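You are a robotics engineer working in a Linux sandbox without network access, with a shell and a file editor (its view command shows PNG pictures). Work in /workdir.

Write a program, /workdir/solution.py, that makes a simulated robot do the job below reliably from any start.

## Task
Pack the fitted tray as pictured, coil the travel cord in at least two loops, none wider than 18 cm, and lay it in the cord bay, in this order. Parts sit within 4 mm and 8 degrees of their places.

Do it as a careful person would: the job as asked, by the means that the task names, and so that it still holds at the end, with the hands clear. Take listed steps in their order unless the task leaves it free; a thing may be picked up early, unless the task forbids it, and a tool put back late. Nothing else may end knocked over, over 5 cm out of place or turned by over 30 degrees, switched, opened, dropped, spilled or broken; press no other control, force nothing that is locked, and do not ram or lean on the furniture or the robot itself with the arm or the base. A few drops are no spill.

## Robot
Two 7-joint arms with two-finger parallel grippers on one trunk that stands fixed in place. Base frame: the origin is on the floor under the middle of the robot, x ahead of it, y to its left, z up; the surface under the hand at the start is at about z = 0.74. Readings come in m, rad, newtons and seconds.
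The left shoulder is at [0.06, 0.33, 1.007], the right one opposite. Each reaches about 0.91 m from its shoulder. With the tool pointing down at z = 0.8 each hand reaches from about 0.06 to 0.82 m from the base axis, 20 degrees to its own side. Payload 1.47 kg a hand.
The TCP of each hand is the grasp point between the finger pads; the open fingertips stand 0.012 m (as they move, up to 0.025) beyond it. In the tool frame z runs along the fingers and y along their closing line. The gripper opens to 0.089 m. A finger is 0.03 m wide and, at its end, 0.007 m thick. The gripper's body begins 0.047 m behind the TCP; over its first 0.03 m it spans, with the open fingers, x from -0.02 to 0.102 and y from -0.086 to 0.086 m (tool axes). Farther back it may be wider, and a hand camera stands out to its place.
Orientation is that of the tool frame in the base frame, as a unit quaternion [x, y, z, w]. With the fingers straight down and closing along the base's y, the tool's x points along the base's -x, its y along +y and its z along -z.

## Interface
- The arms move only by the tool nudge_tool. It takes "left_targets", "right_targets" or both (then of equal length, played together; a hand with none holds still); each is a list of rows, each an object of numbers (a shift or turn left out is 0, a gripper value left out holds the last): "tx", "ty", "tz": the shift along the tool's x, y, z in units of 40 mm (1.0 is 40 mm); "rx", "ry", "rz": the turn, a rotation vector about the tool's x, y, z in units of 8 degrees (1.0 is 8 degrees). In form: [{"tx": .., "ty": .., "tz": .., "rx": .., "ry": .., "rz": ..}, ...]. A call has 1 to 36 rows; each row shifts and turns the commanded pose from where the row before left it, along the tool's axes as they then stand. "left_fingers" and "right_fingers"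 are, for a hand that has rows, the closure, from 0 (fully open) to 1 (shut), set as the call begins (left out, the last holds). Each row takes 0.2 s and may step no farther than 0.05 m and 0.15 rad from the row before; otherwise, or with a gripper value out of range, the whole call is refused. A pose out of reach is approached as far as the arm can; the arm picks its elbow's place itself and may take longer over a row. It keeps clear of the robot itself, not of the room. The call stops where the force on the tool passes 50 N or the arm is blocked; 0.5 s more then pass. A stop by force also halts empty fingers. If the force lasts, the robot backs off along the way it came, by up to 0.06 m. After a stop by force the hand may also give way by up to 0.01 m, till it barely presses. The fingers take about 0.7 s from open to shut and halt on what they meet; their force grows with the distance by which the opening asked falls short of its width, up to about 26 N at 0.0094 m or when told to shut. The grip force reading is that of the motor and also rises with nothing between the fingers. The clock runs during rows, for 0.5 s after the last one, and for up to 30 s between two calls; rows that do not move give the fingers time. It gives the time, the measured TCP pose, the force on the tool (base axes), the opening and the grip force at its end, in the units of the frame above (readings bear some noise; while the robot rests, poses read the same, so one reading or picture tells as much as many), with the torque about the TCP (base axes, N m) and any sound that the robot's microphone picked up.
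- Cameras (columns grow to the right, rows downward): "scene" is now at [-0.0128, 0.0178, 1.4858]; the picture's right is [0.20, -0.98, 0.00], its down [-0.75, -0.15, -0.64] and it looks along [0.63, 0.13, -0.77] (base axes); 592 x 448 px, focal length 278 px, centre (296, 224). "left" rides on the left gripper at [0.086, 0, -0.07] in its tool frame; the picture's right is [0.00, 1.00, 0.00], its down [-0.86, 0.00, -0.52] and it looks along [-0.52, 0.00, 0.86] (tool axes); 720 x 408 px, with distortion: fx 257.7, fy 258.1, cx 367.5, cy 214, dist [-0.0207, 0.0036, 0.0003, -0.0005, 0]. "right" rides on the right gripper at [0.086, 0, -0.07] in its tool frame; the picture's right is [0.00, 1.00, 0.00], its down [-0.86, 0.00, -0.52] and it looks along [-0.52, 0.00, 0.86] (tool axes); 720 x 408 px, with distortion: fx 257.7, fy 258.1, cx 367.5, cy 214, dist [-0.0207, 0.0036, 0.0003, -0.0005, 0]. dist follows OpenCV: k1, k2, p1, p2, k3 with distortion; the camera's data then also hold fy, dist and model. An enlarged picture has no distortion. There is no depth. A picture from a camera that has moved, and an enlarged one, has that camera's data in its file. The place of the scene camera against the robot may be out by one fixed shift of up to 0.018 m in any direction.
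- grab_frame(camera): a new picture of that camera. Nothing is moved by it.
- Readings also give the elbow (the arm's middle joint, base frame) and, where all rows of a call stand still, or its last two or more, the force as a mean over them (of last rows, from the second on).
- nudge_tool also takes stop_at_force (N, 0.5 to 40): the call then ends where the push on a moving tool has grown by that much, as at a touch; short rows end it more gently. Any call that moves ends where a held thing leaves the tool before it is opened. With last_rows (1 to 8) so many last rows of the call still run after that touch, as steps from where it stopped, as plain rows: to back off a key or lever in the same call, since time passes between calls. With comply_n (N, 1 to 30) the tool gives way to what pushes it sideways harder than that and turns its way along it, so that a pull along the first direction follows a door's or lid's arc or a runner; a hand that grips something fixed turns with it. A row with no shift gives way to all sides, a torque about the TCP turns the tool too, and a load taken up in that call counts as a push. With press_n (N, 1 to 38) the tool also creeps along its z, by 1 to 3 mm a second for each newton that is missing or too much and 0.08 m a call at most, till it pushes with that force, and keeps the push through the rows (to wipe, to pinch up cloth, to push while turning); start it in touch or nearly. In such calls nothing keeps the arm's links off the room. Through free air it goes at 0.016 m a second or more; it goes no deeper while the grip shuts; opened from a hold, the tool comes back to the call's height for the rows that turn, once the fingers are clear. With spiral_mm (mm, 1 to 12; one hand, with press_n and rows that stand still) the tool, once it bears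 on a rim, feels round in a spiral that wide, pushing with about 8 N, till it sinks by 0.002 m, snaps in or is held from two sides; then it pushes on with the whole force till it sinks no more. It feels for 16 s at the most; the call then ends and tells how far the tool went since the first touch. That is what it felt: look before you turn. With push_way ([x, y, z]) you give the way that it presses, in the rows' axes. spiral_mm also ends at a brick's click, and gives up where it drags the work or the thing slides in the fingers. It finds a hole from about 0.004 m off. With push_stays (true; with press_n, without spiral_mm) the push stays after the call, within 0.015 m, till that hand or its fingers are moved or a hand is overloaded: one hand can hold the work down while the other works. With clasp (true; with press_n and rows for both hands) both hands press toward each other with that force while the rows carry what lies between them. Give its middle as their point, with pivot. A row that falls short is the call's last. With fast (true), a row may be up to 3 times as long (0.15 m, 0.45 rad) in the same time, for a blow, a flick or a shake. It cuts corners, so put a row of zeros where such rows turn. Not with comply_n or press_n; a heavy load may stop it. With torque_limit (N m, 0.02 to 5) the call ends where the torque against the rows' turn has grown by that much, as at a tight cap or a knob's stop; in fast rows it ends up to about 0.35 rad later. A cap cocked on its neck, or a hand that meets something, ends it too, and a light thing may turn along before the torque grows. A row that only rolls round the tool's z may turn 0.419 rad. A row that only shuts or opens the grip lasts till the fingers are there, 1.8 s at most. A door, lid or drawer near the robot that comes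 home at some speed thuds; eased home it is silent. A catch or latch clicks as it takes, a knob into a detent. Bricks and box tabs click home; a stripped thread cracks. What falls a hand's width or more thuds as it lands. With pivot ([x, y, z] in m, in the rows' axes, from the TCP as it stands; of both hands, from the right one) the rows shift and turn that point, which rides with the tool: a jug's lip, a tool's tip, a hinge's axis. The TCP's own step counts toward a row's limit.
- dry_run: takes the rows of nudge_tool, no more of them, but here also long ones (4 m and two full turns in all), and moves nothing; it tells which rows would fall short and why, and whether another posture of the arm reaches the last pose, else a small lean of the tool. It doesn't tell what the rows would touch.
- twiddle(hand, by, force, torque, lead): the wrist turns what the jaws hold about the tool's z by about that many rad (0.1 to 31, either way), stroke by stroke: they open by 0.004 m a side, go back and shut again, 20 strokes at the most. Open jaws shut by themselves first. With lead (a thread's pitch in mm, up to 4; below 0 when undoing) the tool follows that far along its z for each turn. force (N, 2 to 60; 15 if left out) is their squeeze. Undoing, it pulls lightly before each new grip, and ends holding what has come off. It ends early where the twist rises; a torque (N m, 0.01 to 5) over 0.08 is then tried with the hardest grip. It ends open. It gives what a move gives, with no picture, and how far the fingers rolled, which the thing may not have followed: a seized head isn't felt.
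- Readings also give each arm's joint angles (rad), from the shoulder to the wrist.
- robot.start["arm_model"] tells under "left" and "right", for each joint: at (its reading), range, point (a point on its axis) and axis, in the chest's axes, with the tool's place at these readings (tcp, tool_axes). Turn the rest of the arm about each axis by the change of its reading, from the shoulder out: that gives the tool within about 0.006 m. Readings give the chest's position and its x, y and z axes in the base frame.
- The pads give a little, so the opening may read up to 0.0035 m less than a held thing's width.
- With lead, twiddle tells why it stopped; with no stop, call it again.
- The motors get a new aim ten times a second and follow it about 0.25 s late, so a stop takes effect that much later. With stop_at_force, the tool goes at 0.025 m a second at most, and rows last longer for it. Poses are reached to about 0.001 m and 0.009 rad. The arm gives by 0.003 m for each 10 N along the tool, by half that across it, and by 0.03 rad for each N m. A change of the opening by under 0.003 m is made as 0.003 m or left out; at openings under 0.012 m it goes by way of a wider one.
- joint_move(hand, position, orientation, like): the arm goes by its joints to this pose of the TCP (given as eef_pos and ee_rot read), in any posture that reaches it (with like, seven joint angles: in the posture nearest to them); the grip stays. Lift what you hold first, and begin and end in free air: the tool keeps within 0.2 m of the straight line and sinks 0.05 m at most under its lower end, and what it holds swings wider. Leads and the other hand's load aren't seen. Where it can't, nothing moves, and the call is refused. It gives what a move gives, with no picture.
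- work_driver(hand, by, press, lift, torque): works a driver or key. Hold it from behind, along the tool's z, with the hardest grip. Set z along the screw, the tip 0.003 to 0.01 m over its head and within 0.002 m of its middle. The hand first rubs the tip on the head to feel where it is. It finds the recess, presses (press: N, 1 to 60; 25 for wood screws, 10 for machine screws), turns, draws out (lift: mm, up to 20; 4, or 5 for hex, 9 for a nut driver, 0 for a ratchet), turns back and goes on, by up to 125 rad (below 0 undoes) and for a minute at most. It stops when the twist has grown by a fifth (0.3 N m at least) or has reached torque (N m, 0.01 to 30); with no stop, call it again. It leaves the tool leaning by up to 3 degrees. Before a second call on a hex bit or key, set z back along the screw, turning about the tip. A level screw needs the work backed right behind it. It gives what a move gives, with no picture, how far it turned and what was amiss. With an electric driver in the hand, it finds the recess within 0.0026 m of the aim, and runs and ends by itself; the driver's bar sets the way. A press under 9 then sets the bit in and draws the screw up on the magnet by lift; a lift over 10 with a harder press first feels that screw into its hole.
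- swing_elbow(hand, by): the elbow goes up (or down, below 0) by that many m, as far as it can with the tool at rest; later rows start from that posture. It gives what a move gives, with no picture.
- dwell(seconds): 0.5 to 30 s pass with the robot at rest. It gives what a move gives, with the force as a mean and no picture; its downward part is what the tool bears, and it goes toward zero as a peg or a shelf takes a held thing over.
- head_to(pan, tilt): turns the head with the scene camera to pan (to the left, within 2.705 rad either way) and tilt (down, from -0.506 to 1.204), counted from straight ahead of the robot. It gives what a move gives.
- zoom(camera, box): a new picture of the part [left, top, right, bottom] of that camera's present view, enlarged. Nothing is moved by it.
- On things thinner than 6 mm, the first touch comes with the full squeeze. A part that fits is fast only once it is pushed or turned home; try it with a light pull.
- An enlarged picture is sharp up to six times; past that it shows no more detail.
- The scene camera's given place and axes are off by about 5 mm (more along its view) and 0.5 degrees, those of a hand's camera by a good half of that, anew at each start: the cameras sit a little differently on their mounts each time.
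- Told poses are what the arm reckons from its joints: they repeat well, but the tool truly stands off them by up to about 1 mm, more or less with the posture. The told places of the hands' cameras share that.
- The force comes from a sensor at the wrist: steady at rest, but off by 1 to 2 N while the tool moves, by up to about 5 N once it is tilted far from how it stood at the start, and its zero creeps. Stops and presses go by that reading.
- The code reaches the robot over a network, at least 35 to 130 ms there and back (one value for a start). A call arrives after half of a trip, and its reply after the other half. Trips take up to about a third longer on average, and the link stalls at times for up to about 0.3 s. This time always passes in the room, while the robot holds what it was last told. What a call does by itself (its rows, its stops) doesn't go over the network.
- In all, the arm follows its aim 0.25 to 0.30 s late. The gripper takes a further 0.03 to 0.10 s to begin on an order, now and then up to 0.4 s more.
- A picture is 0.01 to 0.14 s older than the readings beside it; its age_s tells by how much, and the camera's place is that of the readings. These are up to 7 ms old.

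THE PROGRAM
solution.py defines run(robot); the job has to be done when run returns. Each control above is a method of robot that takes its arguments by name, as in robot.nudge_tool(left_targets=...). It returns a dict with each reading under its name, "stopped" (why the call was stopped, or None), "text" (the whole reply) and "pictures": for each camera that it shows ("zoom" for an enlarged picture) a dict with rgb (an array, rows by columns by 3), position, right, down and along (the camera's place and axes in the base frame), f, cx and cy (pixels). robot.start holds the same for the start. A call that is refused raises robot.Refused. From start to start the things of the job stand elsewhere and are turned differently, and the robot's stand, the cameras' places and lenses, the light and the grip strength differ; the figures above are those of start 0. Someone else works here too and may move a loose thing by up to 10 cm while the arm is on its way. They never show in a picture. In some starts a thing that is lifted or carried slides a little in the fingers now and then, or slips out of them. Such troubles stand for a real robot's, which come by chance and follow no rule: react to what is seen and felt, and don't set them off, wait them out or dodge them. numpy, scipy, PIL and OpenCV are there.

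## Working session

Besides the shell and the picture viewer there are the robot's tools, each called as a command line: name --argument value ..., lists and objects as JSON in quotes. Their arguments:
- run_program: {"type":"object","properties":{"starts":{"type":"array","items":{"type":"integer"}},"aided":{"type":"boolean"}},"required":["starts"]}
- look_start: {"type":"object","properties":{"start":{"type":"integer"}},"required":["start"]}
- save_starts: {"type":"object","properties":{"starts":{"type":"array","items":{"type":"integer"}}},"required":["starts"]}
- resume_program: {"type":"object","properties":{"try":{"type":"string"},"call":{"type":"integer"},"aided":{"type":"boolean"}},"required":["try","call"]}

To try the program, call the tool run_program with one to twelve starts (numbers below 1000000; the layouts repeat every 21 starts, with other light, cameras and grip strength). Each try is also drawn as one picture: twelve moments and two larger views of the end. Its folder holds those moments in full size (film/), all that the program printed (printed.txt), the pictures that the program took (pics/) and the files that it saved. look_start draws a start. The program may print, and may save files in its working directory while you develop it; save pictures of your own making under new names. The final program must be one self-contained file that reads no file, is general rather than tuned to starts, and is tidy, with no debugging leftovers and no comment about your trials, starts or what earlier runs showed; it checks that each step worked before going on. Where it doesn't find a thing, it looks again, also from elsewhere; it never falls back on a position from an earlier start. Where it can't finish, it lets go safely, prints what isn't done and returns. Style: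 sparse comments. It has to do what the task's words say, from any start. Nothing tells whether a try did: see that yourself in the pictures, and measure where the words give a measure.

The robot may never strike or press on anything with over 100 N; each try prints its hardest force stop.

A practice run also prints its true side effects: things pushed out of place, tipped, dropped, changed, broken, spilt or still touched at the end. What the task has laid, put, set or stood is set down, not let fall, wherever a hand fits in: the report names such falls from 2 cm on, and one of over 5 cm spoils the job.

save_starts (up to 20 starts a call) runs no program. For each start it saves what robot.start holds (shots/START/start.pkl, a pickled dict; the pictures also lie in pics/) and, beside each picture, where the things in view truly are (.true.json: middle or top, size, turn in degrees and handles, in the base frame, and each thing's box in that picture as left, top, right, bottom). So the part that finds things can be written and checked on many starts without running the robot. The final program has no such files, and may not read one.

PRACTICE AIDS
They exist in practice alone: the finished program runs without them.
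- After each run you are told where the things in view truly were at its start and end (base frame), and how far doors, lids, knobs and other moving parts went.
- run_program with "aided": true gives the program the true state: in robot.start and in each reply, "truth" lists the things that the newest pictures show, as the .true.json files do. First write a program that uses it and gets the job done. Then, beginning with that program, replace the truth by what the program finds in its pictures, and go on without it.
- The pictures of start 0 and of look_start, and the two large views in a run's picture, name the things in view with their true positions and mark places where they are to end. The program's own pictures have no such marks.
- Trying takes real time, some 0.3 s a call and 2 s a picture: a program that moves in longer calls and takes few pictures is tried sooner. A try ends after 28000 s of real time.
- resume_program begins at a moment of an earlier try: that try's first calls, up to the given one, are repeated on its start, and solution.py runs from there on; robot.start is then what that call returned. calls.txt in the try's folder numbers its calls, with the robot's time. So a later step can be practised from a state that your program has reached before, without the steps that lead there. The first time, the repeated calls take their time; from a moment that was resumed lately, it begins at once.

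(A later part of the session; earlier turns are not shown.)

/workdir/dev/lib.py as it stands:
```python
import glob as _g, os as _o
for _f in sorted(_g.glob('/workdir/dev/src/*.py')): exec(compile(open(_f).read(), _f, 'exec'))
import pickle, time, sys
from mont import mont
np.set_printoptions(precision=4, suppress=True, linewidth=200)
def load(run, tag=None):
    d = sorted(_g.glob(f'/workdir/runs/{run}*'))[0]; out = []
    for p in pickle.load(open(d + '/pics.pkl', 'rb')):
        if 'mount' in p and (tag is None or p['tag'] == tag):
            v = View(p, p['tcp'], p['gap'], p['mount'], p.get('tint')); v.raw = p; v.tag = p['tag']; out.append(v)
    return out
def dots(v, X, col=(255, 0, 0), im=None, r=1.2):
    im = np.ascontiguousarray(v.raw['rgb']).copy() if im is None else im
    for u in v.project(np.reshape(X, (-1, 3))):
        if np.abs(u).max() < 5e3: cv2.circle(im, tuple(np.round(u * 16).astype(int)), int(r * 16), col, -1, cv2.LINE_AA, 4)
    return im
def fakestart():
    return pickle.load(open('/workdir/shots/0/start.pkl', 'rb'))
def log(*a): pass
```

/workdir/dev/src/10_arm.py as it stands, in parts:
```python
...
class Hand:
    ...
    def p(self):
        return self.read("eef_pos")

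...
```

```bash
cd /workdir && cat dev/rod2.py dev/l1.py dev/cma.py dev/mkctx.py dev/e_c1.py dev/e_c2.py dev/e_c3.py dev/cv.py dev/cw.py
```

```text
import os; os.environ['OMP_NUM_THREADS']='1'; os.environ['OPENBLAS_NUM_THREADS']='1'
from rod import *
import rod
mujoco.set_mju_user_warning(lambda m:None)
C=TRAY+[-.039,-.098,0]
def tool(h,lx=0,ly=0): return Rot.from_rotvec(np.radians([ly,-lx,0])).as_matrix()@aim(np.radians(h))
class Sim(Rod):
    def __init__(s,Lg=0.155,gj=1.0,mu=0.45,mplug=0.025,N=40,rho=0.03,dt=0.007,tau=0.03,mutray=None,muf=0.8,muc=None,tilt=1.0,drop=.012,lscale=1.015,mend=1.0,it=40,packed=True,dr=(0,0,0),dz=0,mroot=2,muplug=None,cx=0.037):
        s.N=N; s.dt=dt; Dr=(D0[0]+[0,0,-.0055*(1-tilt)],Rot.from_rotvec(np.array([.24*tilt,.14*tilt,-.022])).as_matrix()); Q=Dr[1]@Rot.from_rotvec(dr).as_matrix(); Dr=(Dr[0]+Dr[1]@ROOT-Q@ROOT+[0,0,dz],Q); P=rest(N,Dr,drop); P=P[0]+(P-P[0])*lscale
        l=np.linalg.norm(np.diff(P,axis=0),axis=1).mean(); s.l=l; k=rho*9.81*Lg**3/l; mutray=mutray or mu; muc=muc or mu; Fs=[]
        for i in range(N+1):
            t=(P[i+1]-P[i]) if i<N else np.array([0,-1,0.055]); t=t/np.linalg.norm(t); y=np.cross([0,0,1],t); y/=np.linalg.norm(y); Fs.append(np.array([t,y,np.cross(t,y)]).T)
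        body=''; pp,pR=Dr
        for i in range(N+1):
            body+=f'<body name="c{i}" pos="{f(pR.T@(P[i]-pp))}" quat="{f(wxyz(pR.T@Fs[i]))}">'; pp,pR=P[i],Fs[i]; m=mroot if i==0 else mend if i==N else 1
            for ax,kk in (('0 1 0',k*m),('0 0 1',k*m),('1 0 0',k*gj*m)): body+=f'<joint type="hinge" axis="{ax}" stiffness="{kk}" damping="{kk*tau}" armature="{k*dt*dt}"/>'
            if i<N: body+=f'<geom type="capsule" fromto="0 0 0 {np.linalg.norm(P[i+1]-P[i])} 0 0" size="0.0025" mass="{rho*l}" friction="{muc}" contype="{int(i>0)}" conaffinity="{int(i>0)}"/>'
            else: body+=f'<geom type="capsule" fromto="0.005 0 0 0.02 0 0" size="0.006" mass="{mplug*.2}" friction="{muc}"/><geom type="box" pos="0.037 0 0" size="0.015 0.0135 0.0085" mass="{mplug*.75}" friction="{muplug or muc}" priority="{2 if muplug else 0}"/><geom type="box" pos="0.06 0 0" size="0.008 0.007 0.003" mass="{mplug*.05}" friction="{muc}"/>'
        body+='</body>'*(N+1)
        def box(x0,x1,y0,y1,z1): return f'<geom type="box" pos="{f(TRAY+[(x0+x1)/2,(y0+y1)/2,.72+(z1+.02)/2])}" size="{f([(x1-x0)/2,(y1-y0)/2,(z1+.02)/2])}" friction="{mutray}" priority="1" contype="0"/>'
        tray=box(-.125,.125,-.188,.188,.005)+box(-.125,-.121,-.188,.188,.029)+box(.121,.125,-.188,.188,.029)+box(-.125,.125,-.188,-.184,.029)+box(.043,.047,-.188,-.008,.029)+box(-.055,.047,-.012,-.008,.029)+box(-.098,-.052,.034,.05,.043)
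        for c,r,h in (((.01,.048),.04,.03),((.01,.048),.025,.061),((.09,.028),.014,.079)) if packed else (): tray+=f'<geom type="cylinder" pos="{f(TRAY+[*c,.74+h/2])}" size="{r} {h/2}" friction="{mu}" contype="0"/>'
        tray+=f'<geom type="capsule" fromto="{f(TRAY+[.086,-.11,.761])} {f(TRAY+[.086,-.16,.761])}" size="0.016" friction="{mu}" contype="0"/><geom type="box" pos="0.888 0.14 0.873" euler="0 40 0" size="0.003 0.19 0.172" friction="{mu}" contype="0"/>'
        h0=np.array([.054,0,0]); g=f'contype="0" friction="{muf}" priority="1"'
        hand=f'''<body name="hand" pos="0 0 2" gravcomp="1"><freejoint/><inertial pos="0 0 0" mass="1000" diaginertia="100 100 100"/>
<geom name="f0" type="box" size="0.013 0.0035 0.036" {g}/><geom name="f1" type="box" size="0.013 0.0035 0.036" {g}/><geom name="f2" type="box" size="0.012 0.006 0.024" {g}/><geom name="f3" type="box" size="0.012 0.006 0.024" {g}/>
<geom type="box" pos="0 0 -0.085" size="0.025 0.05 0.04" {g}/><geom type="box" pos="0.086 0 -0.08" size="0.015 0.02 0.015" {g}/></body>'''
        welds=''.join(f'<weld body1="hand" body2="c{N}" active="false" solref="{2*dt} 1" solimp="0.999 0.9999 0.001" torquescale="0.3"/>' for i in range(4))
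        xml=f'''<mujoco><option timestep="{dt}" integrator="implicitfast" cone="elliptic" impratio="3" iterations="{it}" jacobian="dense" solver="PGS" tolerance="1e-9"><flag midphase="disable"/></option>
<default><geom solref="{2*dt} 1" solimp="0.99 0.999 0.001"/></default><worldbody><geom type="plane" pos="0 0 0.74" size="2 2 1" friction="{mu}" priority="1" contype="0"/>{tray}
<body name="dryer" mocap="true" pos="{f(Dr[0])}" quat="{f(wxyz(Dr[1]))}"><geom type="capsule" fromto="{f(h0)} {f(h0+.105*HD)}" size="0.015" contype="0" friction="{mu}"/><geom type="capsule" fromto="0.036 0 0 0.1 0 0" size="0.035" contype="0" friction="{mu}"/>{body}</body>{hand}</worldbody><equality>{welds}</equality></mujoco>'''
        s.m=mujoco.MjModel.from_xml_string(xml); s.d=mujoco.MjData(s.m); s.ids=[s.m.body(f'c{i}').id for i in range(N+1)]; s.mid={'dryer':0}; s.fg=[s.m.geom(f'f{i}').id for i in range(4)]
        s.m.geom_sameframe[s.fg]=0; s.setgap(.03); mujoco.mj_forward(s.m,s.d); s.bad=0
    def setgap(s,g):
        s.g=g; s.m.geom_pos[s.fg]=[[0,g/2+.0035,-.0115],[0,-g/2-.0035,-.0115],[0,g/2+.0105,-.024],[0,-g/2-.0105,-.024]]
    def pose(s,n='hand'):
        if n=='dryer': return Rod.pose(s,n)
        if n=='left': return np.array([0,0,2.]),np.eye(3)
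        return s.d.qpos[-7:-4].copy(),Rot.from_quat(np.roll(s.d.qpos[-4:],-1)).as_matrix()
    def set(s,p,R): s.d.qpos[-7:-4]=p; s.d.qpos[-4:]=wxyz(R); s.d.qvel[-6:]=0
    def go(s,a,b,speed=.2,rest=.1):
        """a, b: x,y,z,heading,lean x,lean y"""
        a=np.r_[a,np.zeros(6-len(a))]; b=np.r_[b,np.zeros(6-len(b))]; T=max(np.linalg.norm(b[:3]-a[:3])/speed,abs(b[3]-a[3])/(speed*450),.2); K=max(2,int(T/s.dt/8))
        P=a+(b-a)*(np.arange(K+1)/K)[:,None]; Q=Rot.from_rotvec(np.radians(np.c_[P[:,5],-P[:,4],0*P[:,0]]))*Rot.from_euler('Z',np.radians(P[:,3])[:,None])*Rot.from_rotvec([np.pi,0,0])
        W=(Q[:-1].inv()*Q[1:]).as_rotvec()/(8*s.dt); q=np.roll(Q.as_quat(),1,1); v=(b-a)[:3]/(K*8*s.dt)
        for i in range(K):
            s.d.qpos[-7:-4]=P[i,:3]; s.d.qpos[-4:]=q[i]; s.d.qvel[-6:-3]=v; s.d.qvel[-3:]=W[i]; mujoco.mj_step(s.m,s.d,8)
        s.d.qpos[-7:-4]=P[-1,:3]; s.d.qpos[-4:]=q[-1]; s.d.qvel[-6:]=0; s.wait(rest); s.at=b
    def to(s,b,**k): s.go(s.at,b,**k)
    def jaws(s,g,T=.25):
        mu=s.m.geom_friction[s.fg,0].copy()
        if g<s.g: s.m.geom_friction[s.fg,0]=.05
        for x in np.linspace(s.g,g,16): s.setgap(x); s.wait(T/16)
        s.m.geom_friction[s.fg,0]=mu
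    def between(s):
        p,R=s.pose(); X=(s.nodes()-p)@R; out=[]
        for i in range(1,s.N):
            if X[i,0]*X[i+1,0]<=0:
                c=X[i]+(X[i+1]-X[i])*X[i,0]/(X[i,0]-X[i+1,0])
                if abs(c[1])<s.g/2+.002 and -.02<c[2]<.026: out.append(i)
        return out
    def weld(s,idx):
        p,R=s.pose()
        for e,i in enumerate(idx[:4]):
            q,Q=s.frame(i); s.m.eq_obj2id[e]=s.ids[i]; s.m.eq_data[e,:3]=0; s.m.eq_data[e,3:6]=R.T@(q-p); s.m.eq_data[e,6:10]=wxyz(R.T@Q); s.d.eq_active[e]=1
    def point(s,sv):
        X=s.nodes(); u=np.arange(len(X))*s.l; g=lambda v:np.array([np.interp(v,u,X[:,k]) for k in range(3)]); t=g(sv+.02)-g(sv-.02)
        return g(sv),np.degrees(np.arctan2(t[1],t[0]))
    def floor(s,p): return .7455 if abs(p[0]-TRAY[0])<.13 and abs(p[1]-TRAY[1])<.193 else .7403
    def cord(s,sv,ref,dh=0,gap=.022):
        p,a=s.point(sv); a=dedup(a,ref)+dh; k=np.array([p[0],p[1],max(s.floor(p),p[2]-.006)+.0243,a,0,0]); s.setgap(gap); s.go(k+[0,0,.05,0,0,0],k,rest=0)
        n=max(1,len(s.between())); s.jaws(.0053*n); idx=s.between(); s.weld(idx); return idx
    def plug(s,ref):
        q,Q=s.frame(); a=dedup(np.degrees(np.arctan2(Q[1,0],Q[0,0])),ref); p=q+.03*Q[:,0]; k=np.array([p[0],p[1],max(s.floor(p),p[2]-.008)+.0245,a,0,0]); s.setgap(.045); s.go(k+[0,0,.05,0,0,0],k,rest=0)
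        y=Q.T@tool(a)[:,1]; s.jaws(2*(abs(y[1])*.0135+abs(y[2])*.0085)+.0005); idx=[s.N]+[i for i in s.between() if i<s.N-2]; s.weld(idx); return idx
    def drop(s,gap,wait=.8):
        s.d.eq_active[:]=0; s.jaws(gap); p,R=s.pose(); b=s.at.copy(); b[:3]-=.09*R[:,2]; s.to(b,rest=0); s.set([0,0,2.],R); s.wait(wait)
    def score(s):
        X=s.nodes(); q,Q=s.frame(); X=np.r_[X,[q+.03*Q[:,0],q+.065*Q[:,0]]]
        if s.d.warning.number.any() or not np.isfinite(X).all(): return 300.
        c=X-C; st=stats(s); out=np.linalg.norm(np.maximum(np.abs(c[3:,:2])-[.080,.084],0),axis=1)*1000; w=np.ones(len(out)); w[-2:]=2; w[:3]=.3
        up=np.maximum(X[6:,2]-.765,0)*1000; Y=X[4:-2,:2]; wide=np.linalg.norm(Y[:,None]-Y,axis=2).max()*1000
        return float(np.sqrt(out)@w*.5+out.max()*.3+up.mean()*1.5+up.max()*.15+min(1,max(0,2.25-st['turn']))*50+min(1,max(0,2.35-st['wind']))*30+.2*min(80,max(0,wide-172)))
def part(s,i0,i1,turn):
    X=s.nodes(); q,Q=s.frame(); X=np.r_[X,[q+.03*Q[:,0],q+.065*Q[:,0]]]; X=X[int(i0/s.l):int(i1/s.l)+1]
    if s.d.warning.number.any() or not np.isfinite(X).all(): return 300.
    T=np.diff(X,axis=0); a=np.unwrap(np.arctan2(T[:,1],T[:,0])); out=np.linalg.norm(np.maximum(np.abs((X-C)[:,:2])-[.080,.084],0),axis=1)*1000; up=np.maximum(X[:,2]-.76,0)*1000
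    return float(np.sqrt(out).sum()*.5+up.mean()*1.5+min(1,max(0,turn-(a[-1]-a[0])/6.283))*50)
def world(seed,spread=1.):
    g=np.random.default_rng(seed); e=lambda v:np.exp(g.normal()*v*spread)
    r=Sim(Lg=.155*e(.06),gj=1.0*e(.12),mu=.45*e(.12),mutray=.45*e(.2),muc=.45*e(.25),mplug=.025*e(.3),tilt=1+g.normal()*.1*spread,lscale=1.012+g.normal()*.006*spread,N=int(g.integers(38,43))); seated(r); return r
def show(r,txt=''): return draw(r,txt)
from h1 import *
TA=np.load('runs/019_start1/trace_a.npy')
def world4(seed,spread=1.):
    g=np.random.default_rng(seed); e=lambda v:np.exp(g.normal()*v*spread); n=lambda v:g.normal()*v*spread
    r=Sim(Lg=.142*e(.06),gj=1.4*e(.2),mu=.44*e(.12),mutray=.45*e(.2),muc=.7*e(.25),mplug=.024*e(.25),dr=(-.03+n(.1),-.24+n(.08),-.115+n(.04)),dz=-.001,drop=.029,lscale=1.013+n(.005),mroot=1.9,tau=.032,N=40 if spread==0 else int(g.integers(38,43))); seated(r); r.sh=SH['right'][seed%3]
    if seed%2==0: drag(r,TA,2.5)
    return r
def slow(r,gap=.07): r.d.eq_active[:]=0; r.jaws(gap,.6); r.drop(gap,.5)
def lay(r,A,ims=None):
    r.plug(-60); path(r,[r.at+[0,0,.04,0,0,0]]); path(r,A,ims); slow(r)
if __name__=='__main__':
    ims=[]
    for seed,A in enumerate(([[.30,-.78,1.12,-90],[.24,-.50,1.0,-70],[.36,-.38,.88,-30],[.60,-.30,.80,10],[.72,-.22,.7665,40]],
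        [[.30,-.80,1.15,-90],[.15,-.45,1.2,-70],[.25,-.30,1.0,-10],[.50,-.28,.88,10],[.72,-.22,.7665,40]],
        [[.30,-.82,1.05,-90],[.25,-.6,.9,-60],[.40,-.45,.86,-10],[.60,-.33,.82,30],[.72,-.2,.7665,60]],
        [[.40,-.60,1.45,-90],[.25,-.3,1.35,-40],[.30,-.25,1.1,0],[.55,-.25,.9,20],[.72,-.2,.7665,50]])):
        r=world4(seed); I=[]; lay(r,A,I); r.plug(40); path(r,[r.at+[0,0,.03,0,0,0],[.70,-.12,.82,130],[.58,-.07,.83,200],[.48,-.11,.81,250]]); I.append(show(r))
        for k in range(3):
            X,s=curve(r); i=int(.61/.005); t=X[i+4]-X[i-4]; a0=np.degrees(np.arctan2(t[1],t[0])); a1=a0+360-55; p=X[i]+(.07+.03)*dirn(a1); path(r,[[p[0],p[1],.785 if k<2 else .7665,a1]]); r.wait(.1)
        I.append(show(r,str(r.at[:4].round(2)))); slow(r); I.append(show(r)); print(txt(crossing(r))); ims+=I
    out(ims,8)
import numpy as np,time
from multiprocessing import Pool
def cma(fn,x0,sig,gens,lam=16,seed=0,log=None,T=1e9):
    """plain CMA-ES in units of sig"""
    x0=np.array(x0,float); sig=np.array(sig,float); n=len(x0); rng=np.random.default_rng(seed); mu=lam//2
    w=np.log(mu+.5)-np.log(np.arange(1,mu+1)); w/=w.sum(); me=1/(w**2).sum()
    cc=(4+me/n)/(n+4+2*me/n); cs=(me+2)/(n+me+5); c1=2/((n+1.3)**2+me); cm=min(1-c1,2*(me-2+1/me)/((n+2)**2+me)); ds=1+cs+2*max(0,np.sqrt((me-1)/(n+1))-1)
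    m=np.zeros(n); C=np.eye(n); s=1.; pc=np.zeros(n); ps=np.zeros(n); chi=np.sqrt(n)*(1-1/(4*n)); best=(1e18,x0); t0=time.time()
    with Pool(2) as pool:
        for g in range(gens):
            D,B=np.linalg.eigh(C); D=np.sqrt(np.maximum(D,1e-12)); Z=rng.normal(size=(lam,n)); Y=Z*D@B.T; X=x0+(m+s*Y)*sig
            F=np.array(pool.starmap(fn,[(x,g) for x in X],1)); i=np.argsort(F)[:mu]
            if F[i[0]]<best[0]: best=(F[i[0]],X[i[0]])
            y=w@Y[i]; m=m+s*y; ps=(1-cs)*ps+np.sqrt(cs*(2-cs)*me)*(B@(w@Z[i])); pc=(1-cc)*pc+np.sqrt(cc*(2-cc)*me)*y
            C=(1-c1-cm)*C+c1*np.outer(pc,pc)+cm*(Y[i].T*w)@Y[i]; s*=np.exp(cs/ds*(np.linalg.norm(ps)/chi-1))
            print(g,round(F.min(),2),round(float(np.median(F)),2),'s',round(s,2),np.round(x0+m*sig,3).tolist(),flush=True)
            if time.time()-t0>T: break
    return x0+m*sig,best
import sys,pickle,zlib,base64,numpy as np
d=sys.argv[1]; t=list(pickle.load(open(f'/workdir/runs/{d}/room.pkl','rb'))); t[6]=np.round(t[6],2).astype(np.float16)
open(f'/workdir/dev/ctx_{d}.py','w').write(f'''import zlib, base64
def restore(robot):
    shim(robot); b = Coiler(robot); r = b.room
    r.tray, r.parts, b.left.mount, b.left.tint, b.right.mount, b.right.tint, seen, r.walls = pickle.loads(zlib.decompress(base64.b64decode({base64.b64encode(zlib.compress(pickle.dumps(t),9))!r})))
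    r.seen = seen.astype(np.float32); b.cord_trails = False; return b
def snap(b, tag, box=(130, 150, 430, 377)): SAVED.append(dict(b.link.call('zoom', camera='scene', box=list(box))['pictures']['zoom'], tag=tag))
def leftwatch(b):
    t = b.room.tray * [1, 1, 0]; b.left.fingers(0); b.travel(b.left, *viewpoint(t + vec(-.175, .22, 1.1), t + vec(-.085, -.15, .8), -1.3))
def watchl(b, tag, size=.42):
    TAG[0] = tag; b.left.look(b.room.tray * [1, 1, 0] + vec(-.06, -.12, .8), size)
''')
open(f'/workdir/dev/ctx_{d}.py','a').write('''
def stereo(b, tag, size=.42, eyes=((-.30, .17, 1.05), (-.04, .30, 1.10))):
    t = b.room.tray * [1, 1, 0]; c = t + vec(-.07, -.11, .80); L = b.left; TAG[0] = tag
    P = []
    for e in eyes:
        e = t + e; R = aim(heading(e - c)); P.append((e - R @ CAMERA_AT, R))
    order = sorted(range(len(P)), key=lambda i: np.linalg.norm(P[i][0] - L.p)); n = len(SAVED)
    for i in order:
        if np.linalg.norm(P[i][0] - L.p) > .01: b.travel(L, *P[i])
        L.look(c, size)
    SAVED[n:] = [SAVED[n + order.index(i)] for i in range(len(P))]
''')
def run(robot):
    b = restore(robot); R, L = b.right, b.left
    try:
        b.make_loop(); cross = b.adjust_loop()
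        b.park(R); leftwatch(b); TAG[0] = 'p'
        b.go = lambda hand, p, Q: b.travel(hand, p, Q)
        b.travel(R, cross.point + .2 * UP, aim(np.radians(cross.heading)))
        b.wind(cross); watchl(b, 'w')
        R.fingers(.012); R.fingers(.02); R.move(R.p - .04 * R.R[:, 2], step=.005); R.move(R.p + .12 * UP); watchl(b, 'w')
        del b.go; TAG[0] = 'e'; R.fingers(0)
        b.tour(R, from_tray(b.room.tray, BAY), [((-.03, -.09, .27), (0, 0), 90), ((-.09, .03, .27), (0, 0), 90), ((.07, 0, .27), (0, 0), 90), ((0, 0, .3), (0, 0), 90)], .25)
    except Trouble as t: print('gave up', t)
    finally: dump()
def run(robot):
    b = restore(robot); R, L = b.right, b.left
    try:
        cross = b.adjust_loop()
        b.park(R); leftwatch(b); TAG[0] = 'p'
        b.go = lambda hand, p, Q: b.travel(hand, p, Q)
        b.travel(R, cross.point + .2 * UP, aim(np.radians(cross.heading)))
        b.wind(cross); watchl(b, 'w')
        R.fingers(.012); R.fingers(.02); R.move(R.p - .04 * R.R[:, 2], step=.005); R.move(R.p + .12 * UP); watchl(b, 'w')
        del b.go; TAG[0] = 'e'; R.fingers(0)
        b.tour(R, from_tray(b.room.tray, BAY), [((-.03, -.09, .27), (0, 0), 90), ((-.09, .03, .27), (0, 0), 90), ((.07, 0, .27), (0, 0), 90), ((0, 0, .3), (0, 0), 90)], .25)
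    except Trouble as t: print('gave up', t)
    finally: dump()
def run(robot):
    b = restore(robot); R, L = b.right, b.left
    try:
        K = [UNFLIPPED, *WINDING[:4], (WINDING[3] + WINDING[4]) / 2, WINDING[4], (WINDING[4] + WINDING[5]) / 2, WINDING[5]]; stereo(b, 'w')
        for a, c in zip(K, K[1:]):
            b.stroke([a, c], True); log(R.read('wrist_force'), [t['centre'] for t in b.link.reading.get('truth', []) if t['name'] == 'fitted tray']); stereo(b, 'w')
    except Trouble as t: print('gave up', t)
    finally: dump()
from lib import *
# cv.py RUN items: index of a saved picture, or tag (all its pictures, with the trace), or tag:i
__import__("os").system("rm -f /tmp/a.png"); run=sys.argv[1]; d=sorted(__import__('glob').glob(f'/workdir/runs/{run}*'))[0]; P=pickle.load(open(d+'/pics.pkl','rb')); ims=[]
for it in sys.argv[2:]:
    tag,*sel=it.split(':'); Q=[p for p in P if p['tag']==tag]; Q=[Q[int(i)] for i in sel if int(i)<len(Q)] if sel else Q
    for p in Q:
        im=np.ascontiguousarray(p['rgb'])
        if 'mount' in p and __import__('os').path.exists(f'{d}/trace_{tag}.npy'):
            v=View(p,p['tcp'],p['gap'],p['mount']); v.raw=p; im=dots(v,np.load(f'{d}/trace_{tag}.npy'),r=1.0)
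        im=cv2.resize(im,(600,int(600*im.shape[0]/im.shape[1])),interpolation=cv2.INTER_AREA); o=np.zeros((380,600,3),np.uint8); k=max(0,(len(im)-380)//2); im=im[k:k+380]; o[:len(im)]=im; cv2.putText(o,tag,(5,15),0,.55,(255,255,0),1); ims.append(o)
c=min(3,len(ims))
while len(ims)%c: ims.append(ims[0]*0)
cv2.imwrite('/tmp/a.png',np.vstack([np.hstack(ims[i:i+c]) for i in range(0,len(ims),c)])[...,::-1])
from lib import *
# cw.py RUN tag i0 i1 [cols] [width]
run,tag=sys.argv[1:3]; d=sorted(__import__('glob').glob(f'/workdir/runs/{run}*'))[0]; P=[p for p in pickle.load(open(d+'/pics.pkl','rb')) if p['tag'] in tag.split(',')][int(sys.argv[3]):int(sys.argv[4])]
c=int(sys.argv[5]) if len(sys.argv)>5 else 4; w=int(sys.argv[6]) if len(sys.argv)>6 else 450; ims=[cv2.resize(p['rgb'],(w,w*17//30),interpolation=cv2.INTER_AREA) for p in P]
for i,m in enumerate(ims): cv2.putText(m,str(i+int(sys.argv[3])),(5,15),0,.55,(255,255,0),1)
while len(ims)%c: ims.append(ims[0]*0)
cv2.imwrite('/tmp/a.png',np.vstack([np.hstack(ims[i:i+c]) for i in range(0,len(ims),c)])[...,::-1])
```

```bash
cd /workdir && cat dev/src/58_pack.py; cat dev/e_pack.py; ls runs; ls start0/pics
```

```text
# ---------------------------------------------------------------- packing

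PLACES = {  # x, y, height and yaw in the tray's frame
    "diffuser": (0.010, 0.048, 0.005, 0), "nozzle": (0.090, 0.150, 0.005, 90), "adapter": (0.090, 0.085, 0.005, 90),
    "spray": (0.090, 0.028, 0.005, 0), "cap": (0.090, 0.028, 0.0543, 0), "brush": (0.085, -0.096, 0.005, -90),
    "dryer": (-0.1106, 0.139, 0.041, 0)}
BAY = vec(-0.039, -0.098, FLOOR)
BAY_HALF = vec(0.080, 0.084)
HOVER = 0.06
DRYER_DETOUR = vec((-0.125, 0.27, 0.81), (-0.245, 0.19, 0.81), (-0.245, -0.06, 0.81))  # draws its cord off the tray
OPENING = 0.013
FEELING = np.r_[[vec(0, 0, 0)], 0.003 * yawed(np.arange(6) * np.pi / 3)[:, :, 0]]
ANY = range(0, 360, 12)
HOLDS = {  # headings of the hand on the upright part, the width gripped, and how low the fingers go
    "diffuser": [(ANY, 0.051, 0.037)],
    "nozzle": [((90, 270), 0.056, 0.028)],
    "adapter": [((0, 180), 0.032, 0.027), ((90, 270), 0.038, 0.027)],
    "spray": [(ANY, 0.028, 0.022)],
    "cap": [(ANY, 0.028, 0.004)],
}
ROUGH_HOLDS = {"nozzle": [(ANY, 0.056, 0.003)], "adapter": [(ANY, 0.048, 0.012)]}  # good enough to fetch it
Plan = collections.namedtuple("Plan", "cost hand grip width goal twist")


def grips(name, rough):
    """Tool poses in the part's own frame, the widths gripped and what each costs."""
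    def grip(pad, R, width, depth, cost):
        return frame(pad - R[:, 2] * (tip_depth(width) - depth), R), width, cost

    def across(pad, yaws, rolls, width, depth):
        return [grip(pad, aim(yaw, pitch) @ turn([roll, 0, 0]), width, depth - 0.011 * abs(roll), 2 * abs(roll) + abs(pitch))
                for yaw in yaws for pitch in np.radians([-12, 0, 12]) for roll in np.radians(rolls)]

    def upright(holds, extra):
        return [grip(UP * (low + 0.009 * np.cos(pitch) + 0.015 * abs(np.sin(pitch))) - short * yawed(yaw)[:, 0],
                     aim(yaw, pitch), width, 0.009, extra + 2 * pitch ** 2 + 200 * short)
                for yaws, width, low in holds for yaw in np.radians(yaws) for pitch in np.radians([-15, -8, *range(0, 61, 6)])
                for short in ((0, 0.005) if pitch > 0.7 else (0,))]

    if name == "dryer":
        ways = across(vec(0.054, 0, 0) + 0.058 * HANDLE_WAY, [heading(HANDLE_WAY)], range(-16, 17, 4), 0.0357, 0.011)
    elif name == "brush":
        ways = across(vec(-0.015, 0, 0.0155), (0, np.pi), range(-36, 37, 4), 0.016, 0.009)
    else:
        ways = upright(HOLDS[name], 0) + upright(ROUGH_HOLDS.get(name, []) if rough else [], 0.7)
    return [np.array(column) for column in zip(*ways)]


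def effort(hand, relief, poses, gaps):
    """The cost of working at these tool poses (infinite if out of reach or too tight), and the turn of the wrist."""
    cost, wound = np.full(len(poses), np.inf), np.zeros(len(poses))
    for gap in np.unique(gaps):
        i = np.flatnonzero((gaps == gap) & (poses[:, 2, 2] < -0.3) & hand.chain.near_enough(poses[:, :3, 3], poses[:, :3, :3]))
        i = i[relief.hand(poses[i, :3, 3], poses[i, :3, :3], gap, 0.004) > 0.0012]
        if not len(i):
            continue
        p, R = poses[i, :3, 3], poses[i, :3, :3]
        tight = sum(relief.hand(p - 0.015 * R[:, :, 2], R, gap, r) < 0.002 for r in (0.008, 0.016, 0.028))
        q, miss = hand.chain.inverse(p + 0.002 * outward(hand, p), R)
        miss += hand.chain.inverse(p + HOVER * UP, R, q, 16)[1]
        stretch = np.minimum(hand.chain.inverse(p + 0.02 * outward(hand, p), R, q, 16)[1], 0.02)
        fine = (miss < 0.001) & (np.abs(q[:, 6]) < 2.75) & (relief.arm(hand.chain.forward(q)[2]) > 0)
        cost[i] = np.where(fine, 0.3 * tight + 80 * stretch + 0.02 * q[:, 6] ** 2 + 0.3 * q[:, 4] ** 2, np.inf)
        wound[i] = np.sign(hand.chain.axes[0, 2]) * (q[:, 0] + q[:, 2] - q[:, 6])
    return cost, wound


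class Packer(Surveyor):
    """Picks the parts up and sets them down."""

    cord_trails = True

    def plans(self, name, T, goal, twists, rough=False):
        """Ways to take a part from T to the goal, turned there by one of the twists; the best first."""
        relief, (G, widths, costs) = self.room.relief(name), grips(name, rough)
        found = []
        for hand in self.hands:
            take, before = effort(hand, relief, T @ G, widths + OPENING)
            best = np.argsort(take + costs)[:min(np.isfinite(take).sum(), 60)]
            for twist in twists if len(best) else ():
                end = goal @ frame(0, yawed(twist))
                leave, after = effort(hand, relief, end @ G[best], widths[best] + 0.008)
                spin = rotvec(end[:3, :3] @ T[:3, :3].T)[2]
                spin = after - before[best] + wrap(spin - after + before[best])
                total = take[best] + costs[best] + leave + 0.1 * spin ** 2
                found += [Plan(c, hand, G[i], widths[i], end, s) for c, i, s in zip(total, best, spin) if np.isfinite(c)]
        return sorted(found, key=lambda plan: plan.cost)

    def route(self, name, plan, start, end):
        """Tool poses that carry the part as low as may be between two tool poses, or None."""
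        relief, hand, a, b = self.room.relief(name), plan.hand, start[:3, 3], end[:3, 3]
        load = moved(np.linalg.inv(plan.grip), np.concatenate(SHAPES[name])[::2])
        spin = plan.twist + wrap(rotvec(end[:3, :3] @ start[:3, :3].T)[2] - plan.twist)
        tilt = rotvec(yawed(-spin) @ end[:3, :3] @ start[:3, :3].T)
        lines = [[a, a + at * (b - a) + bow * unit(np.cross(UP, b - a)), b]
                 for bow in (0, 0.04, -0.04, 0.08, -0.08, 0.13, -0.13) for at in (0.3, 0.5, 0.7)]
        if name == "dryer" and self.cord_trails:
            lines = [[a, *from_tray(self.room.tray, DRYER_DETOUR), b]]
        ways = []
        for line in lines:
            p = resample(np.array(line), 0.015)
            u = np.linspace(0, 1, len(p))
            R = yawed(spin * u) @ turn(np.outer(np.minimum(3 * u, 1), tilt)) @ start[:3, :3]
            need = 0.012 - np.minimum(relief.above(p, R, load, 0.012), relief.hand(p, R, plan.width, 0.012))
            lift = maximum_filter1d(need.clip(0.015), 5)
            ways.append((lift.mean() + lift.max() + 0.003 * len(p), p + np.outer(lift, UP), R))
        for _, p, R in sorted(ways, key=lambda way: way[0])[:8]:
            q, miss = hand.chain.inverse(p, R)
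            if p[:, 2].max() < 1.0 and miss.max() < 0.001 and relief.arm(hand.chain.forward(q)[2]).min() > 0:
                return list(zip(p, R))
        return None

    def workable(self, name, T, plans):
        return next((plan for plan in plans[:12] if self.route(name, plan, T @ plan.grip, plan.goal @ plan.grip)), None)

    def plan(self, name, T):
        """How to bring a part to its place, or else to the cord bay for a better grip."""
        place = self.place(name)
        twists = np.arange(0, 2 * np.pi, PERIODS.get(name, np.pi / 12))
        plan = self.workable(name, T, self.plans(name, T, place, twists))
        staged = np.linalg.norm(to_tray(self.room.tray, T[:3, 3]) - BAY) < 0.02
        if plan and (plan.cost < 1.5 or staged or name == "dryer"):
            return plan
        options = [plan] if plan else []
        for yaw in np.arange(0, PERIODS.get(name, 0.1), np.pi / 6):
            stop = frame(from_tray(self.room.tray, BAY), yawed(yaw))
            onward = self.plans(name, stop, place, twists)
            if onward:
                options += [way._replace(cost=way.cost + 0.5 * onward[0].cost) for way in self.plans(name, T, stop, twists, True)]
        plan = self.workable(name, T, sorted(options, key=lambda way: way.cost))
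        if not plan:
            raise Trouble(f"the {name} cannot be reached")
        return plan

    def seated(self, name):
        T, place = self.room.parts[name], self.place(name)
        middle = np.concatenate(SHAPES[name]).mean(0)
        off = moved(T, middle) - moved(place, middle)
        twist = wrap(rotvec(T[:3, :3] @ place[:3, :3].T)[2], PERIODS[name]) if name in PERIODS else 0
        log("seated?", name, off * 1000, round(np.degrees(twist), 1))  #D
        return np.linalg.norm(off) < 0.0045 and abs(twist) < np.radians(7)

    def pick(self, name, plan):
        """Close the hand on the part; gives the part's pose in the tool's axes."""
        hand, parts = plan.hand, self.room.parts
        tool, before = parts[name] @ plan.grip, parts[name]
        self.go(hand, tool[:3, 3] + HOVER * UP, tool[:3, :3])
        hand.fingers(plan.width + OPENING)
        middle = moved(parts[name], np.concatenate(SHAPES[name]).mean(0))
        if not self.confirm(name, [hand.look(middle, 0.2)]) or np.abs(parts[name] - before)[:3, 3].max() > 0.006:
            raise Trouble(f"the {name} has been moved")
        tool = parts[name] @ plan.grip
        p, R = tool[:3, 3], tool[:3, :3]
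        near = p - 0.015 * R[:, 2]
        hand.move(vec(*near[:2], hand.p[2]), R)
        if hand.follow([(near, R), (p, R)], stop_at_force=6):
            hand.move(hand.p + HOVER * UP)
            raise Trouble(f"the fingers met something beside the {name}")
        hand.fingers(0)
        log("gripped", name, hand.side, round(hand.gap, 4), plan.width, (hand.p - p) * 1000, hand.read("gripper_force"))  #D
        if not 0.62 * plan.width < hand.gap < plan.width + 0.004:
            self.release(hand, plan.width + OPENING)
            raise Trouble(f"the grip on the {name} is wrong")
        held = np.linalg.solve(frame(hand.p, hand.R), parts[name])
        held[1, 3] = np.linalg.inv(plan.grip)[1, 3]
        return held

    def release(self, hand, gap):
        hand.fingers(gap)
        back = hand.p - 0.015 * hand.R[:, 2]
        hand.follow([(back, hand.R), (back + (HOVER - 0.015) * UP, hand.R)])

    def in_hand(self, name, hand, held):
        """The held part's pose in the tool's axes as the camera sees it, and the score."""
        tool = frame(hand.p, hand.R)
        view = hand.look(moved(tool @ held, np.concatenate(SHAPES[name]).mean(0)), 0.16)
        T, score = best_fit(name, [tool @ held], [view], vec(0.004, 0.001, 0.004, 0, 0.1, 0), (5, 3, 2, 1.5, 1.5), about=tool)
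        return np.linalg.solve(tool, T), score

    def carry(self, name, hand, poses, **options):
        """Move with a part in the hand, and notice if it is lost."""
        gap, held = hand.gap, np.linalg.solve(frame(hand.p, hand.R), self.room.parts[name])
        stop = hand.follow(poses, **options)
        self.room.parts[name] = frame(hand.p, hand.R) @ held
        if hand.gap < 0.5 * gap or "left the tool" in (stop or ""):
            log("LOST", name, stop, hand.gap, self.room.parts[name][:3, 3])  #D
            self.room.parts[name] = self.resting(name, self.room.parts[name])
            hand.move(hand.p + HOVER * UP)
            raise Trouble(f"the {name} slipped out of the fingers")
        return stop

    def resting(self, name, T):
        """Where a part would stand if it came straight down."""
        ground = FLOOR if self.room.on_tray(T[:3, 3]) else TABLE
        return frame(vec(*T[:2, 3], ground), yawed(heading(T[:3, 0]))) @ POSTURES.get(name, np.eye(4))

    def set_down(self, name, plan, held):
        """Lower the part by touch; where it bears on a rim, try a little to the side."""
        hand, tool = plan.hand, plan.goal @ np.linalg.inv(held)
        p, R, high = tool[:3, 3], tool[:3, :3], []
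        for shift in [*FEELING, None]:
            at = p + (FEELING[np.argmin(np.array(high) - 0.002 * (np.arange(len(high)) == 0))] if shift is None else shift)
            self.carry(name, hand, [(vec(*at[:2], max(hand.p[2] + 0.004 * bool(high), p[2] + 0.02)), R), (at + 0.02 * UP, R)], stop_at_force=6)
            self.carry(name, hand, [(at - 0.004 * UP, R)], step=0.002, stop_at_force=4)
            high.append(hand.p[2] - p[2])
            log("down", (hand.p - p) * 1000, hand.read("wrist_force"))  #D
            if high[-1] < 0.0055:
                break
        if name == "cap" and plan.goal[2, 3] > RIM:
            for force in (16, 24):
                self.carry(name, hand, [(hand.p - 0.012 * UP, R)], step=0.001, stop_at_force=force)
                log("push", force, (hand.p - p) * 1000, hand.read("wrist_force"))  #D
                if hand.p[2] - p[2] < high[-1] - 0.0011:
                    break
            hand.move(vec(*at[:2], hand.p[2] + 0.0005), R)

    def transfer(self, name, plan):
        hand, parts = plan.hand, self.room.parts
        held = self.pick(name, plan)
        first, score = self.in_hand(name, hand, held)
        log("first", (first - held)[:3, 3] * 1000, np.degrees(rotvec(first[:3, :3] @ held[:3, :3].T)), round(score, 2))  #D
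        route = self.route(name, plan, frame(hand.p, hand.R), plan.goal @ np.linalg.inv(held))
        if route is None:
            self.release(hand, plan.width + OPENING)
            raise Trouble(f"there is no way for the {name}")
        stop = self.carry(name, hand, route[:1] + route[1::2] + route[-1:])
        log("carried", stop, "lift", round(max(p[2] for p, _ in route) - route[0][0][2], 3), round(hand.gap, 4), hand.read("wrist_force"))  #D
        second, score = self.in_hand(name, hand, first)
        log("second", (second - first)[:3, 3] * 1000, np.degrees(rotvec(second[:3, :3] @ first[:3, :3].T)), round(score, 2))  #D
        slide = second @ np.linalg.inv(first)
        if np.abs(second - first)[:3, 3].max() > 0.0035 or np.linalg.norm(rotvec(slide[:3, :3])) > 0.08:
            held = slide @ held
        self.set_down(name, plan, held)
        self.cord_trails &= name != "dryer"
        parts[name] = plan.goal
        self.release(hand, plan.width + 0.008)

    def pack(self, name):
        for _ in range(7):
            try:
                T = self.locate(name)
                if self.seated(name):
                    return
                plan = self.plan(name, T)
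                log("plan", name, plan.hand.side, round(plan.cost, 2), "tilt", round(np.degrees(np.arccos(-0.9999 * (T @ plan.grip)[2, 2]))), "spin", round(np.degrees(plan.twist)), plan.goal[:3, 3])  #D
                self.transfer(name, plan)
            except Trouble as trouble:
                print(trouble)
        raise Trouble(f"the {name} is not in its place")


TN={'diffuser':'diffuser bowl','nozzle':'styling nozzle','adapter':'plug adapter','spray':'heat spray','cap':'heat spray cap','brush':'round brush','dryer':'blue travel dryer','plug':'travel dryer plug','tray':'fitted tray'}
def truth(b, name):
    t = b.link.reading.get('truth') or []; t = t['things'] if isinstance(t, dict) else t
    return next((x for x in t if x['name'] == TN[name]), None)
def spy(b):
    ih, cf = b.in_hand, b.confirm
    def in_hand(name, hand, held):
        out = ih(name, hand, held); t = truth(b, name)
        if t: log('TRUE', name, (np.array(t['centre']) - hand.p) @ hand.R * 1000, t['tilt'], round(np.degrees(wrap(np.radians(t['yaw']) - heading(hand.R[:, 1])))), 'g', -hand.R[2].round(2))
        return out
    def confirm(name, views, *a):
        out = cf(name, views, *a); t = truth(b, name)
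        if t and not out: log('TRUEAT', name, t['centre'], t['tilt'], t['yaw'])
        return out
    b.in_hand, b.confirm = in_hand, confirm
def run(robot):
    shim(robot); b = Packer(robot); spy(b)
    try:
        b.survey()
        for name in ORDER: b.pack(name)
        TAG[0] = 'END'; b.tour(b.right, b.room.tray, FRONT)
        b.park(b.left); b.park(b.right)
    except Trouble as t: print('gave up:', t)
    finally: dump(); pickle.dump((b.room.tray, b.room.parts, b.left.mount, b.left.tint, b.right.mount, b.right.tint, b.room.seen, b.room.walls), open('room.pkl', 'wb'))
002_start1
003_start0
004_start0
005_start0
006_start0
007_start0
008_start0
009_start0
010_start0
011_start0
012_start0
013_start0
014_start0
014_start1
014_start10
014_start11
014_start2
014_start3
014_start4
014_start5
014_start6
014_start7
014_start8
014_start9
015_start0
016_start0
017_start0
018_start1
019_start1
020_start1
021_start1
022_start1
023_start1
024_start1
025_start1
026_start1
027_start2
027_start3
027_start4
027_start5
027_start6
027_start7
028_start7
029_start7
030_start7
031_start7
000_left.json
000_left.png
000_right.json
000_right.png
000_scene.json
000_scene.png
```

```bash
cd /workdir && ls runs/029_start7 runs/031_start7 && python3 dev/cv.py 029 w e && python3 -c "
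import pickle
P=pickle.load(open('runs/029_start7/pics.pkl','rb')); print([p['tag'] for p in P])"
```

```text
runs/029_start7:
calls.txt
film
film.png
log.txt
pics
pics.pkl
printed.txt
solution.py
trace_c0.npy

runs/031_start7:
calls.txt
film
film.png
log.txt
pics
pics.pkl
printed.txt
solution.py
['c0', 'c0', 'c0', 'c0', 'p', 'p', 'w', 'w', 'e', 'e', 'e', 'e']
```

View /tmp/a.png

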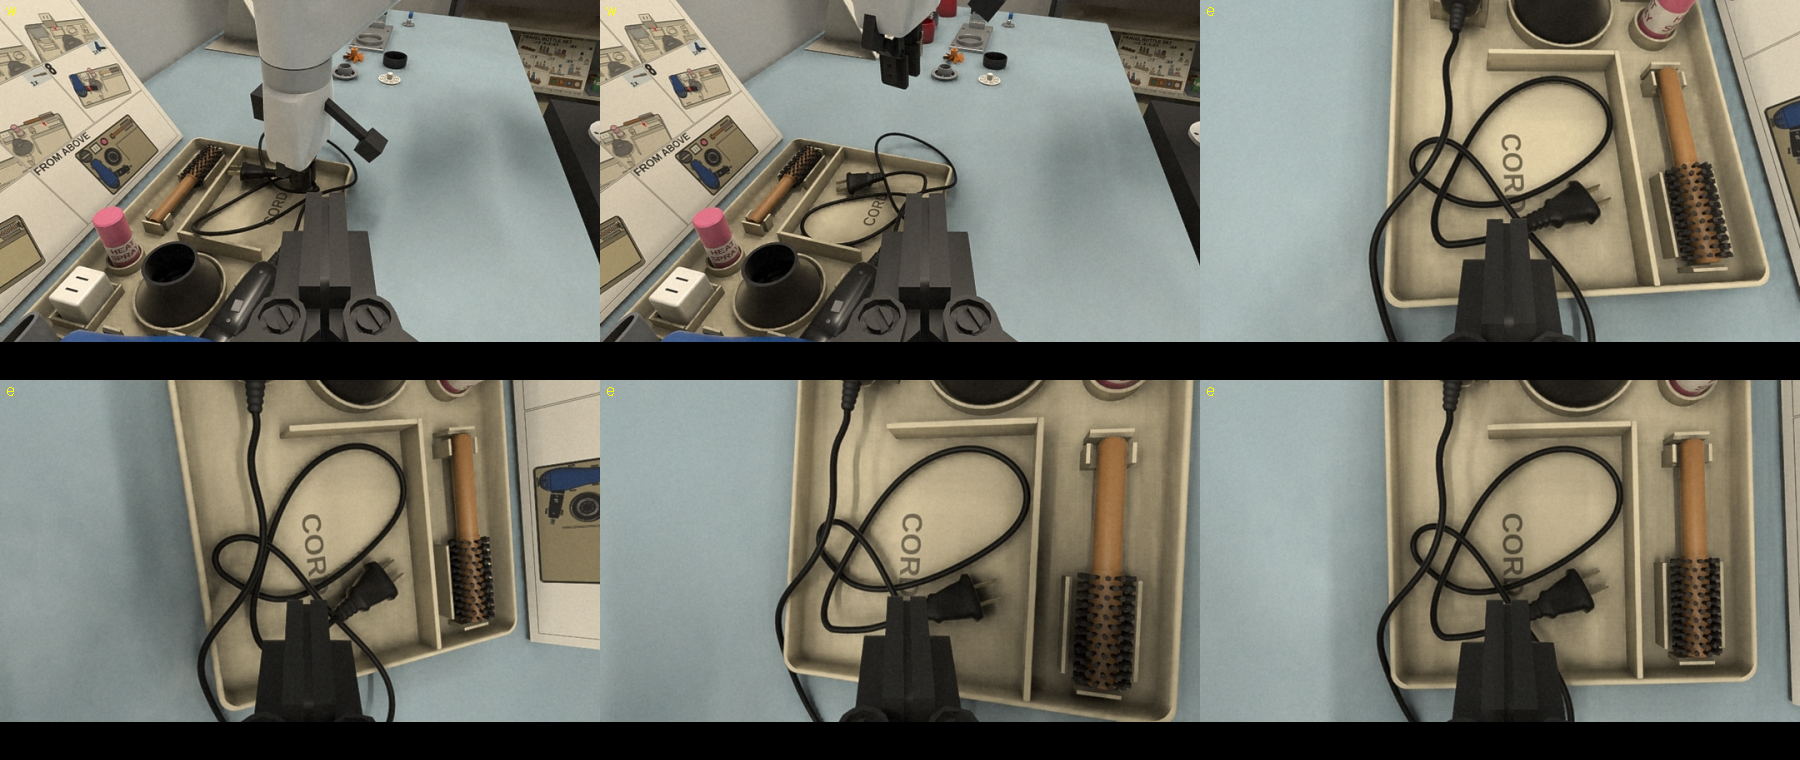

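```bash
cd /workdir && cat dev/h1.py | head -30; cat dev/cal2.py | head -40; cat runs/029_start7/log.txt; python3 -c "
import numpy as np
W=np.load('dev/cord0.npy'); T=np.diff(W,axis=0); a=np.degrees(np.unwrap(np.arctan2(T[:,1],T[:,0]))); print(a[::3].round())"
```

```text
from pq import *
from p3 import out
def pin(r):
    q,Q=r.frame(); r.d.eq_active[:]=0; r.m.eq_obj1id[3]=0; r.m.eq_obj2id[3]=r.ids[-1]; r.m.eq_data[3,:3]=0; r.m.eq_data[3,3:6]=q; r.m.eq_data[3,6:10]=wxyz(Q); r.d.eq_active[3]=1
def form(seed,s0=.63,tail=.04,delta=30,ims=None):
    r=start(seed); r.sh=SH['right'][seed%3]
    path(r,[[.55,-.42,.82,-20],[.70,-.31,.80,50],[.68,-.17,.81,130],[.56,-.11,.82,200],[.47,-.14,.80,260]],ims)
    for k in range(4):
        X,s=curve(r); i=int(s0/.005); t=X[i+4]-X[i-4]; a0=np.degrees(np.arctan2(t[1],t[0])); a1=a0+360-delta; p=X[i]+(tail+.03)*dirn(a1)
        path(r,[[p[0],p[1],.785 if k<3 else .7665,a1]],ims if k in(0,3) else None); r.wait(.1)
    return r
@functools.lru_cache(None)
def state(seed,s0=.63,tail=.04):
    g=np.random.default_rng(seed+99)
    for k in range(4):
        r=form(seed+1000*k,s0+g.normal()*.006,tail+g.normal()*.004); c=crossing(r); pin(r); r.sh=SH['left'][seed%3]; r.set([0,0,2.],np.eye(3)); idx=pinch(r,c,gap=.03); r.d.eq_active[3]=0
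        if len(idx)==2: break
    r.bad=0; r.wait(.2); c['k']=k
    return r,[a.copy() for a in (r.d.qpos,r.d.qvel,r.d.eq_active,r.m.eq_data,r.m.eq_obj2id)],r.at.copy(),r.g,c
def restore(*key):
    r,A,at,g,c=state(*key); r.d.warning.number[:]=0
    for a,b in zip((r.d.qpos,r.d.qvel,r.d.eq_active,r.m.eq_data,r.m.eq_obj2id),A): a[:]=b
    r.d.qacc_warmstart[:]=0; r.at=at.copy(); r.setgap(g); r.bad=0; mujoco.mj_forward(r.m,r.d); return r
if __name__=='__main__':
    ims=[]
    for seed in range(4):
        I=[]; r=form(seed,ims=I); print(txt(crossing(r))); ims+=I
    out(ims,7)
from rod2 import *
import sys
A=np.load('runs/013_start0/trace_a.npy'); B=np.load('runs/013_start0/trace_b.npy')
def res(r): 
    X=r.nodes(); u=np.linspace(0,1,len(X)); v=np.linspace(0,1,111); return np.c_[[np.interp(v,u,X[:,k]) for k in range(3)]].T
def drag(r,X,T=1.5):
    """pull the nodes onto the traced line"""
    u=np.linspace(0,1,r.N+1); G=np.c_[[np.interp(u,np.linspace(0,1,len(X)),X[:,k]) for k in range(3)]].T; X0=r.nodes(); K=int(T/r.dt)
    for i in range(K):
        w=min(1,i/K*1.5); e=X0+(G-X0)*w-r.nodes(); e[:,2]*=0; e=e[:-1]+e[1:]; r.d.xfrc_applied[r.ids[:-1],:3]=e*.5; r.d.xfrc_applied[r.ids[-1],:3]=3*e[-1]; mujoco.mj_step(r.m,r.d)
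    r.d.xfrc_applied[:]=0; r.wait(.5)
def as007(r):
    r.wait(.3); p=D0[0]+D0[1]@gD; place=D1[0]+gD; carry(r,p+[0,-.01,.1],D0[1]@GD,.1)
    for q in ([.5,.38,.88],[.38,.3,.86],[.38,.05,.86],place+[0,-.03,.07],place+[0,0,.05]): carry(r,q,GD)
    carry(r,place,GD,.05); r.wait(.5)
def play(ims=None,**kw):
    r=Sim(packed=False,**kw); seated(r); drag(r,A,4); out=[res(r)]
    k=np.array([*r.point(.31*r.l*r.N/1.1)[0][:2],.7655,-180,0,0]); r.setgap(.04); r.go(k+[0,0,.05,0,0,0],k); r.jaws(.0053); r.weld(r.between())
    mid=np.array([.591,.003,.934,14,0,0]); up=k+(mid-k)*[.15,.15,0,.1,0,0]; up[2]+=.08
    for k in (up,mid,[.64,-.04,.85,120,-16,-15],[.654,.03,.788,55,-16,-15]):
        r.to(np.array(k,float),speed=.13,rest=.5); out.append(res(r))
        if ims is not None: ims.append(show(r))
    r.drop(.016,2); out.append(res(r))
    if ims is not None: ims.append(show(r))
    return out
if __name__=='__main__':
    ims=[]
    for kw in ({},dict(mu=.7),dict(mplug=.05),dict(gj=.6),dict(muc=.9,mutray=.9)):
        o=play(ims,**kw); print(kw,np.linalg.norm(o[0]-A,axis=1).mean().round(4),np.linalg.norm(o[-1]-B,axis=1).mean().round(4),((o[-1][::10,2]-.74)*1000).round())
        im=ims[-1]
        for p in A[::2]: cv2.circle(ims[-5],(int((.38-p[1])*380),int((.84-p[0])*380)),1,(200,0,200),-1)
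        for p in B[::2]: cv2.circle(im,(int((.38-p[1])*380),int((.84-p[0])*380)),1,(200,0,200),-1)
    print(((B[::10,2]-.74)*1000).round()); sheet(ims,5)
trace 0.66 0.54 end [-0.3035 -0.2119  0.7492] 245.0 plug [-0.3223 -0.2389  0.749 ] -122.0 0.64 [0.6388] [0.0519] [ 0.357  -0.0659  0.746 ] [-114.8] [92.8] #4
touch [ 0.1104 -0.2089  0.3234] #5
pinch 0.0047 27.9 #5
stroke None [ -0.2  -0.3   0.9 -85. ] [ 0.9  1.1 -0.5] 0.4 [ 0.   0.4  0.4  1.9  3.  -1.   2. ] 0.0047 #6
stroke None [ -0.1  -0.2   0.8 350. ] [-0.9753  0.9954 -0.3   ] 0.4 [ 0.1  0.8  0.6  1.6 -0.6  1.  -2. ] 0.0047 #6
[-107. -136. -169. -215. -252. -269. -275. -271. -259. -236. -212. -180.
 -149. -116.  -86.  -72.  -77.  -96. -107. -107. -103.  -96.  -89.  -84.
  -84.  -89.  -90.  -96.  -96.  -94.  -84.  -84.  -83.  -84.  -90.  -90.
  -84.]
```

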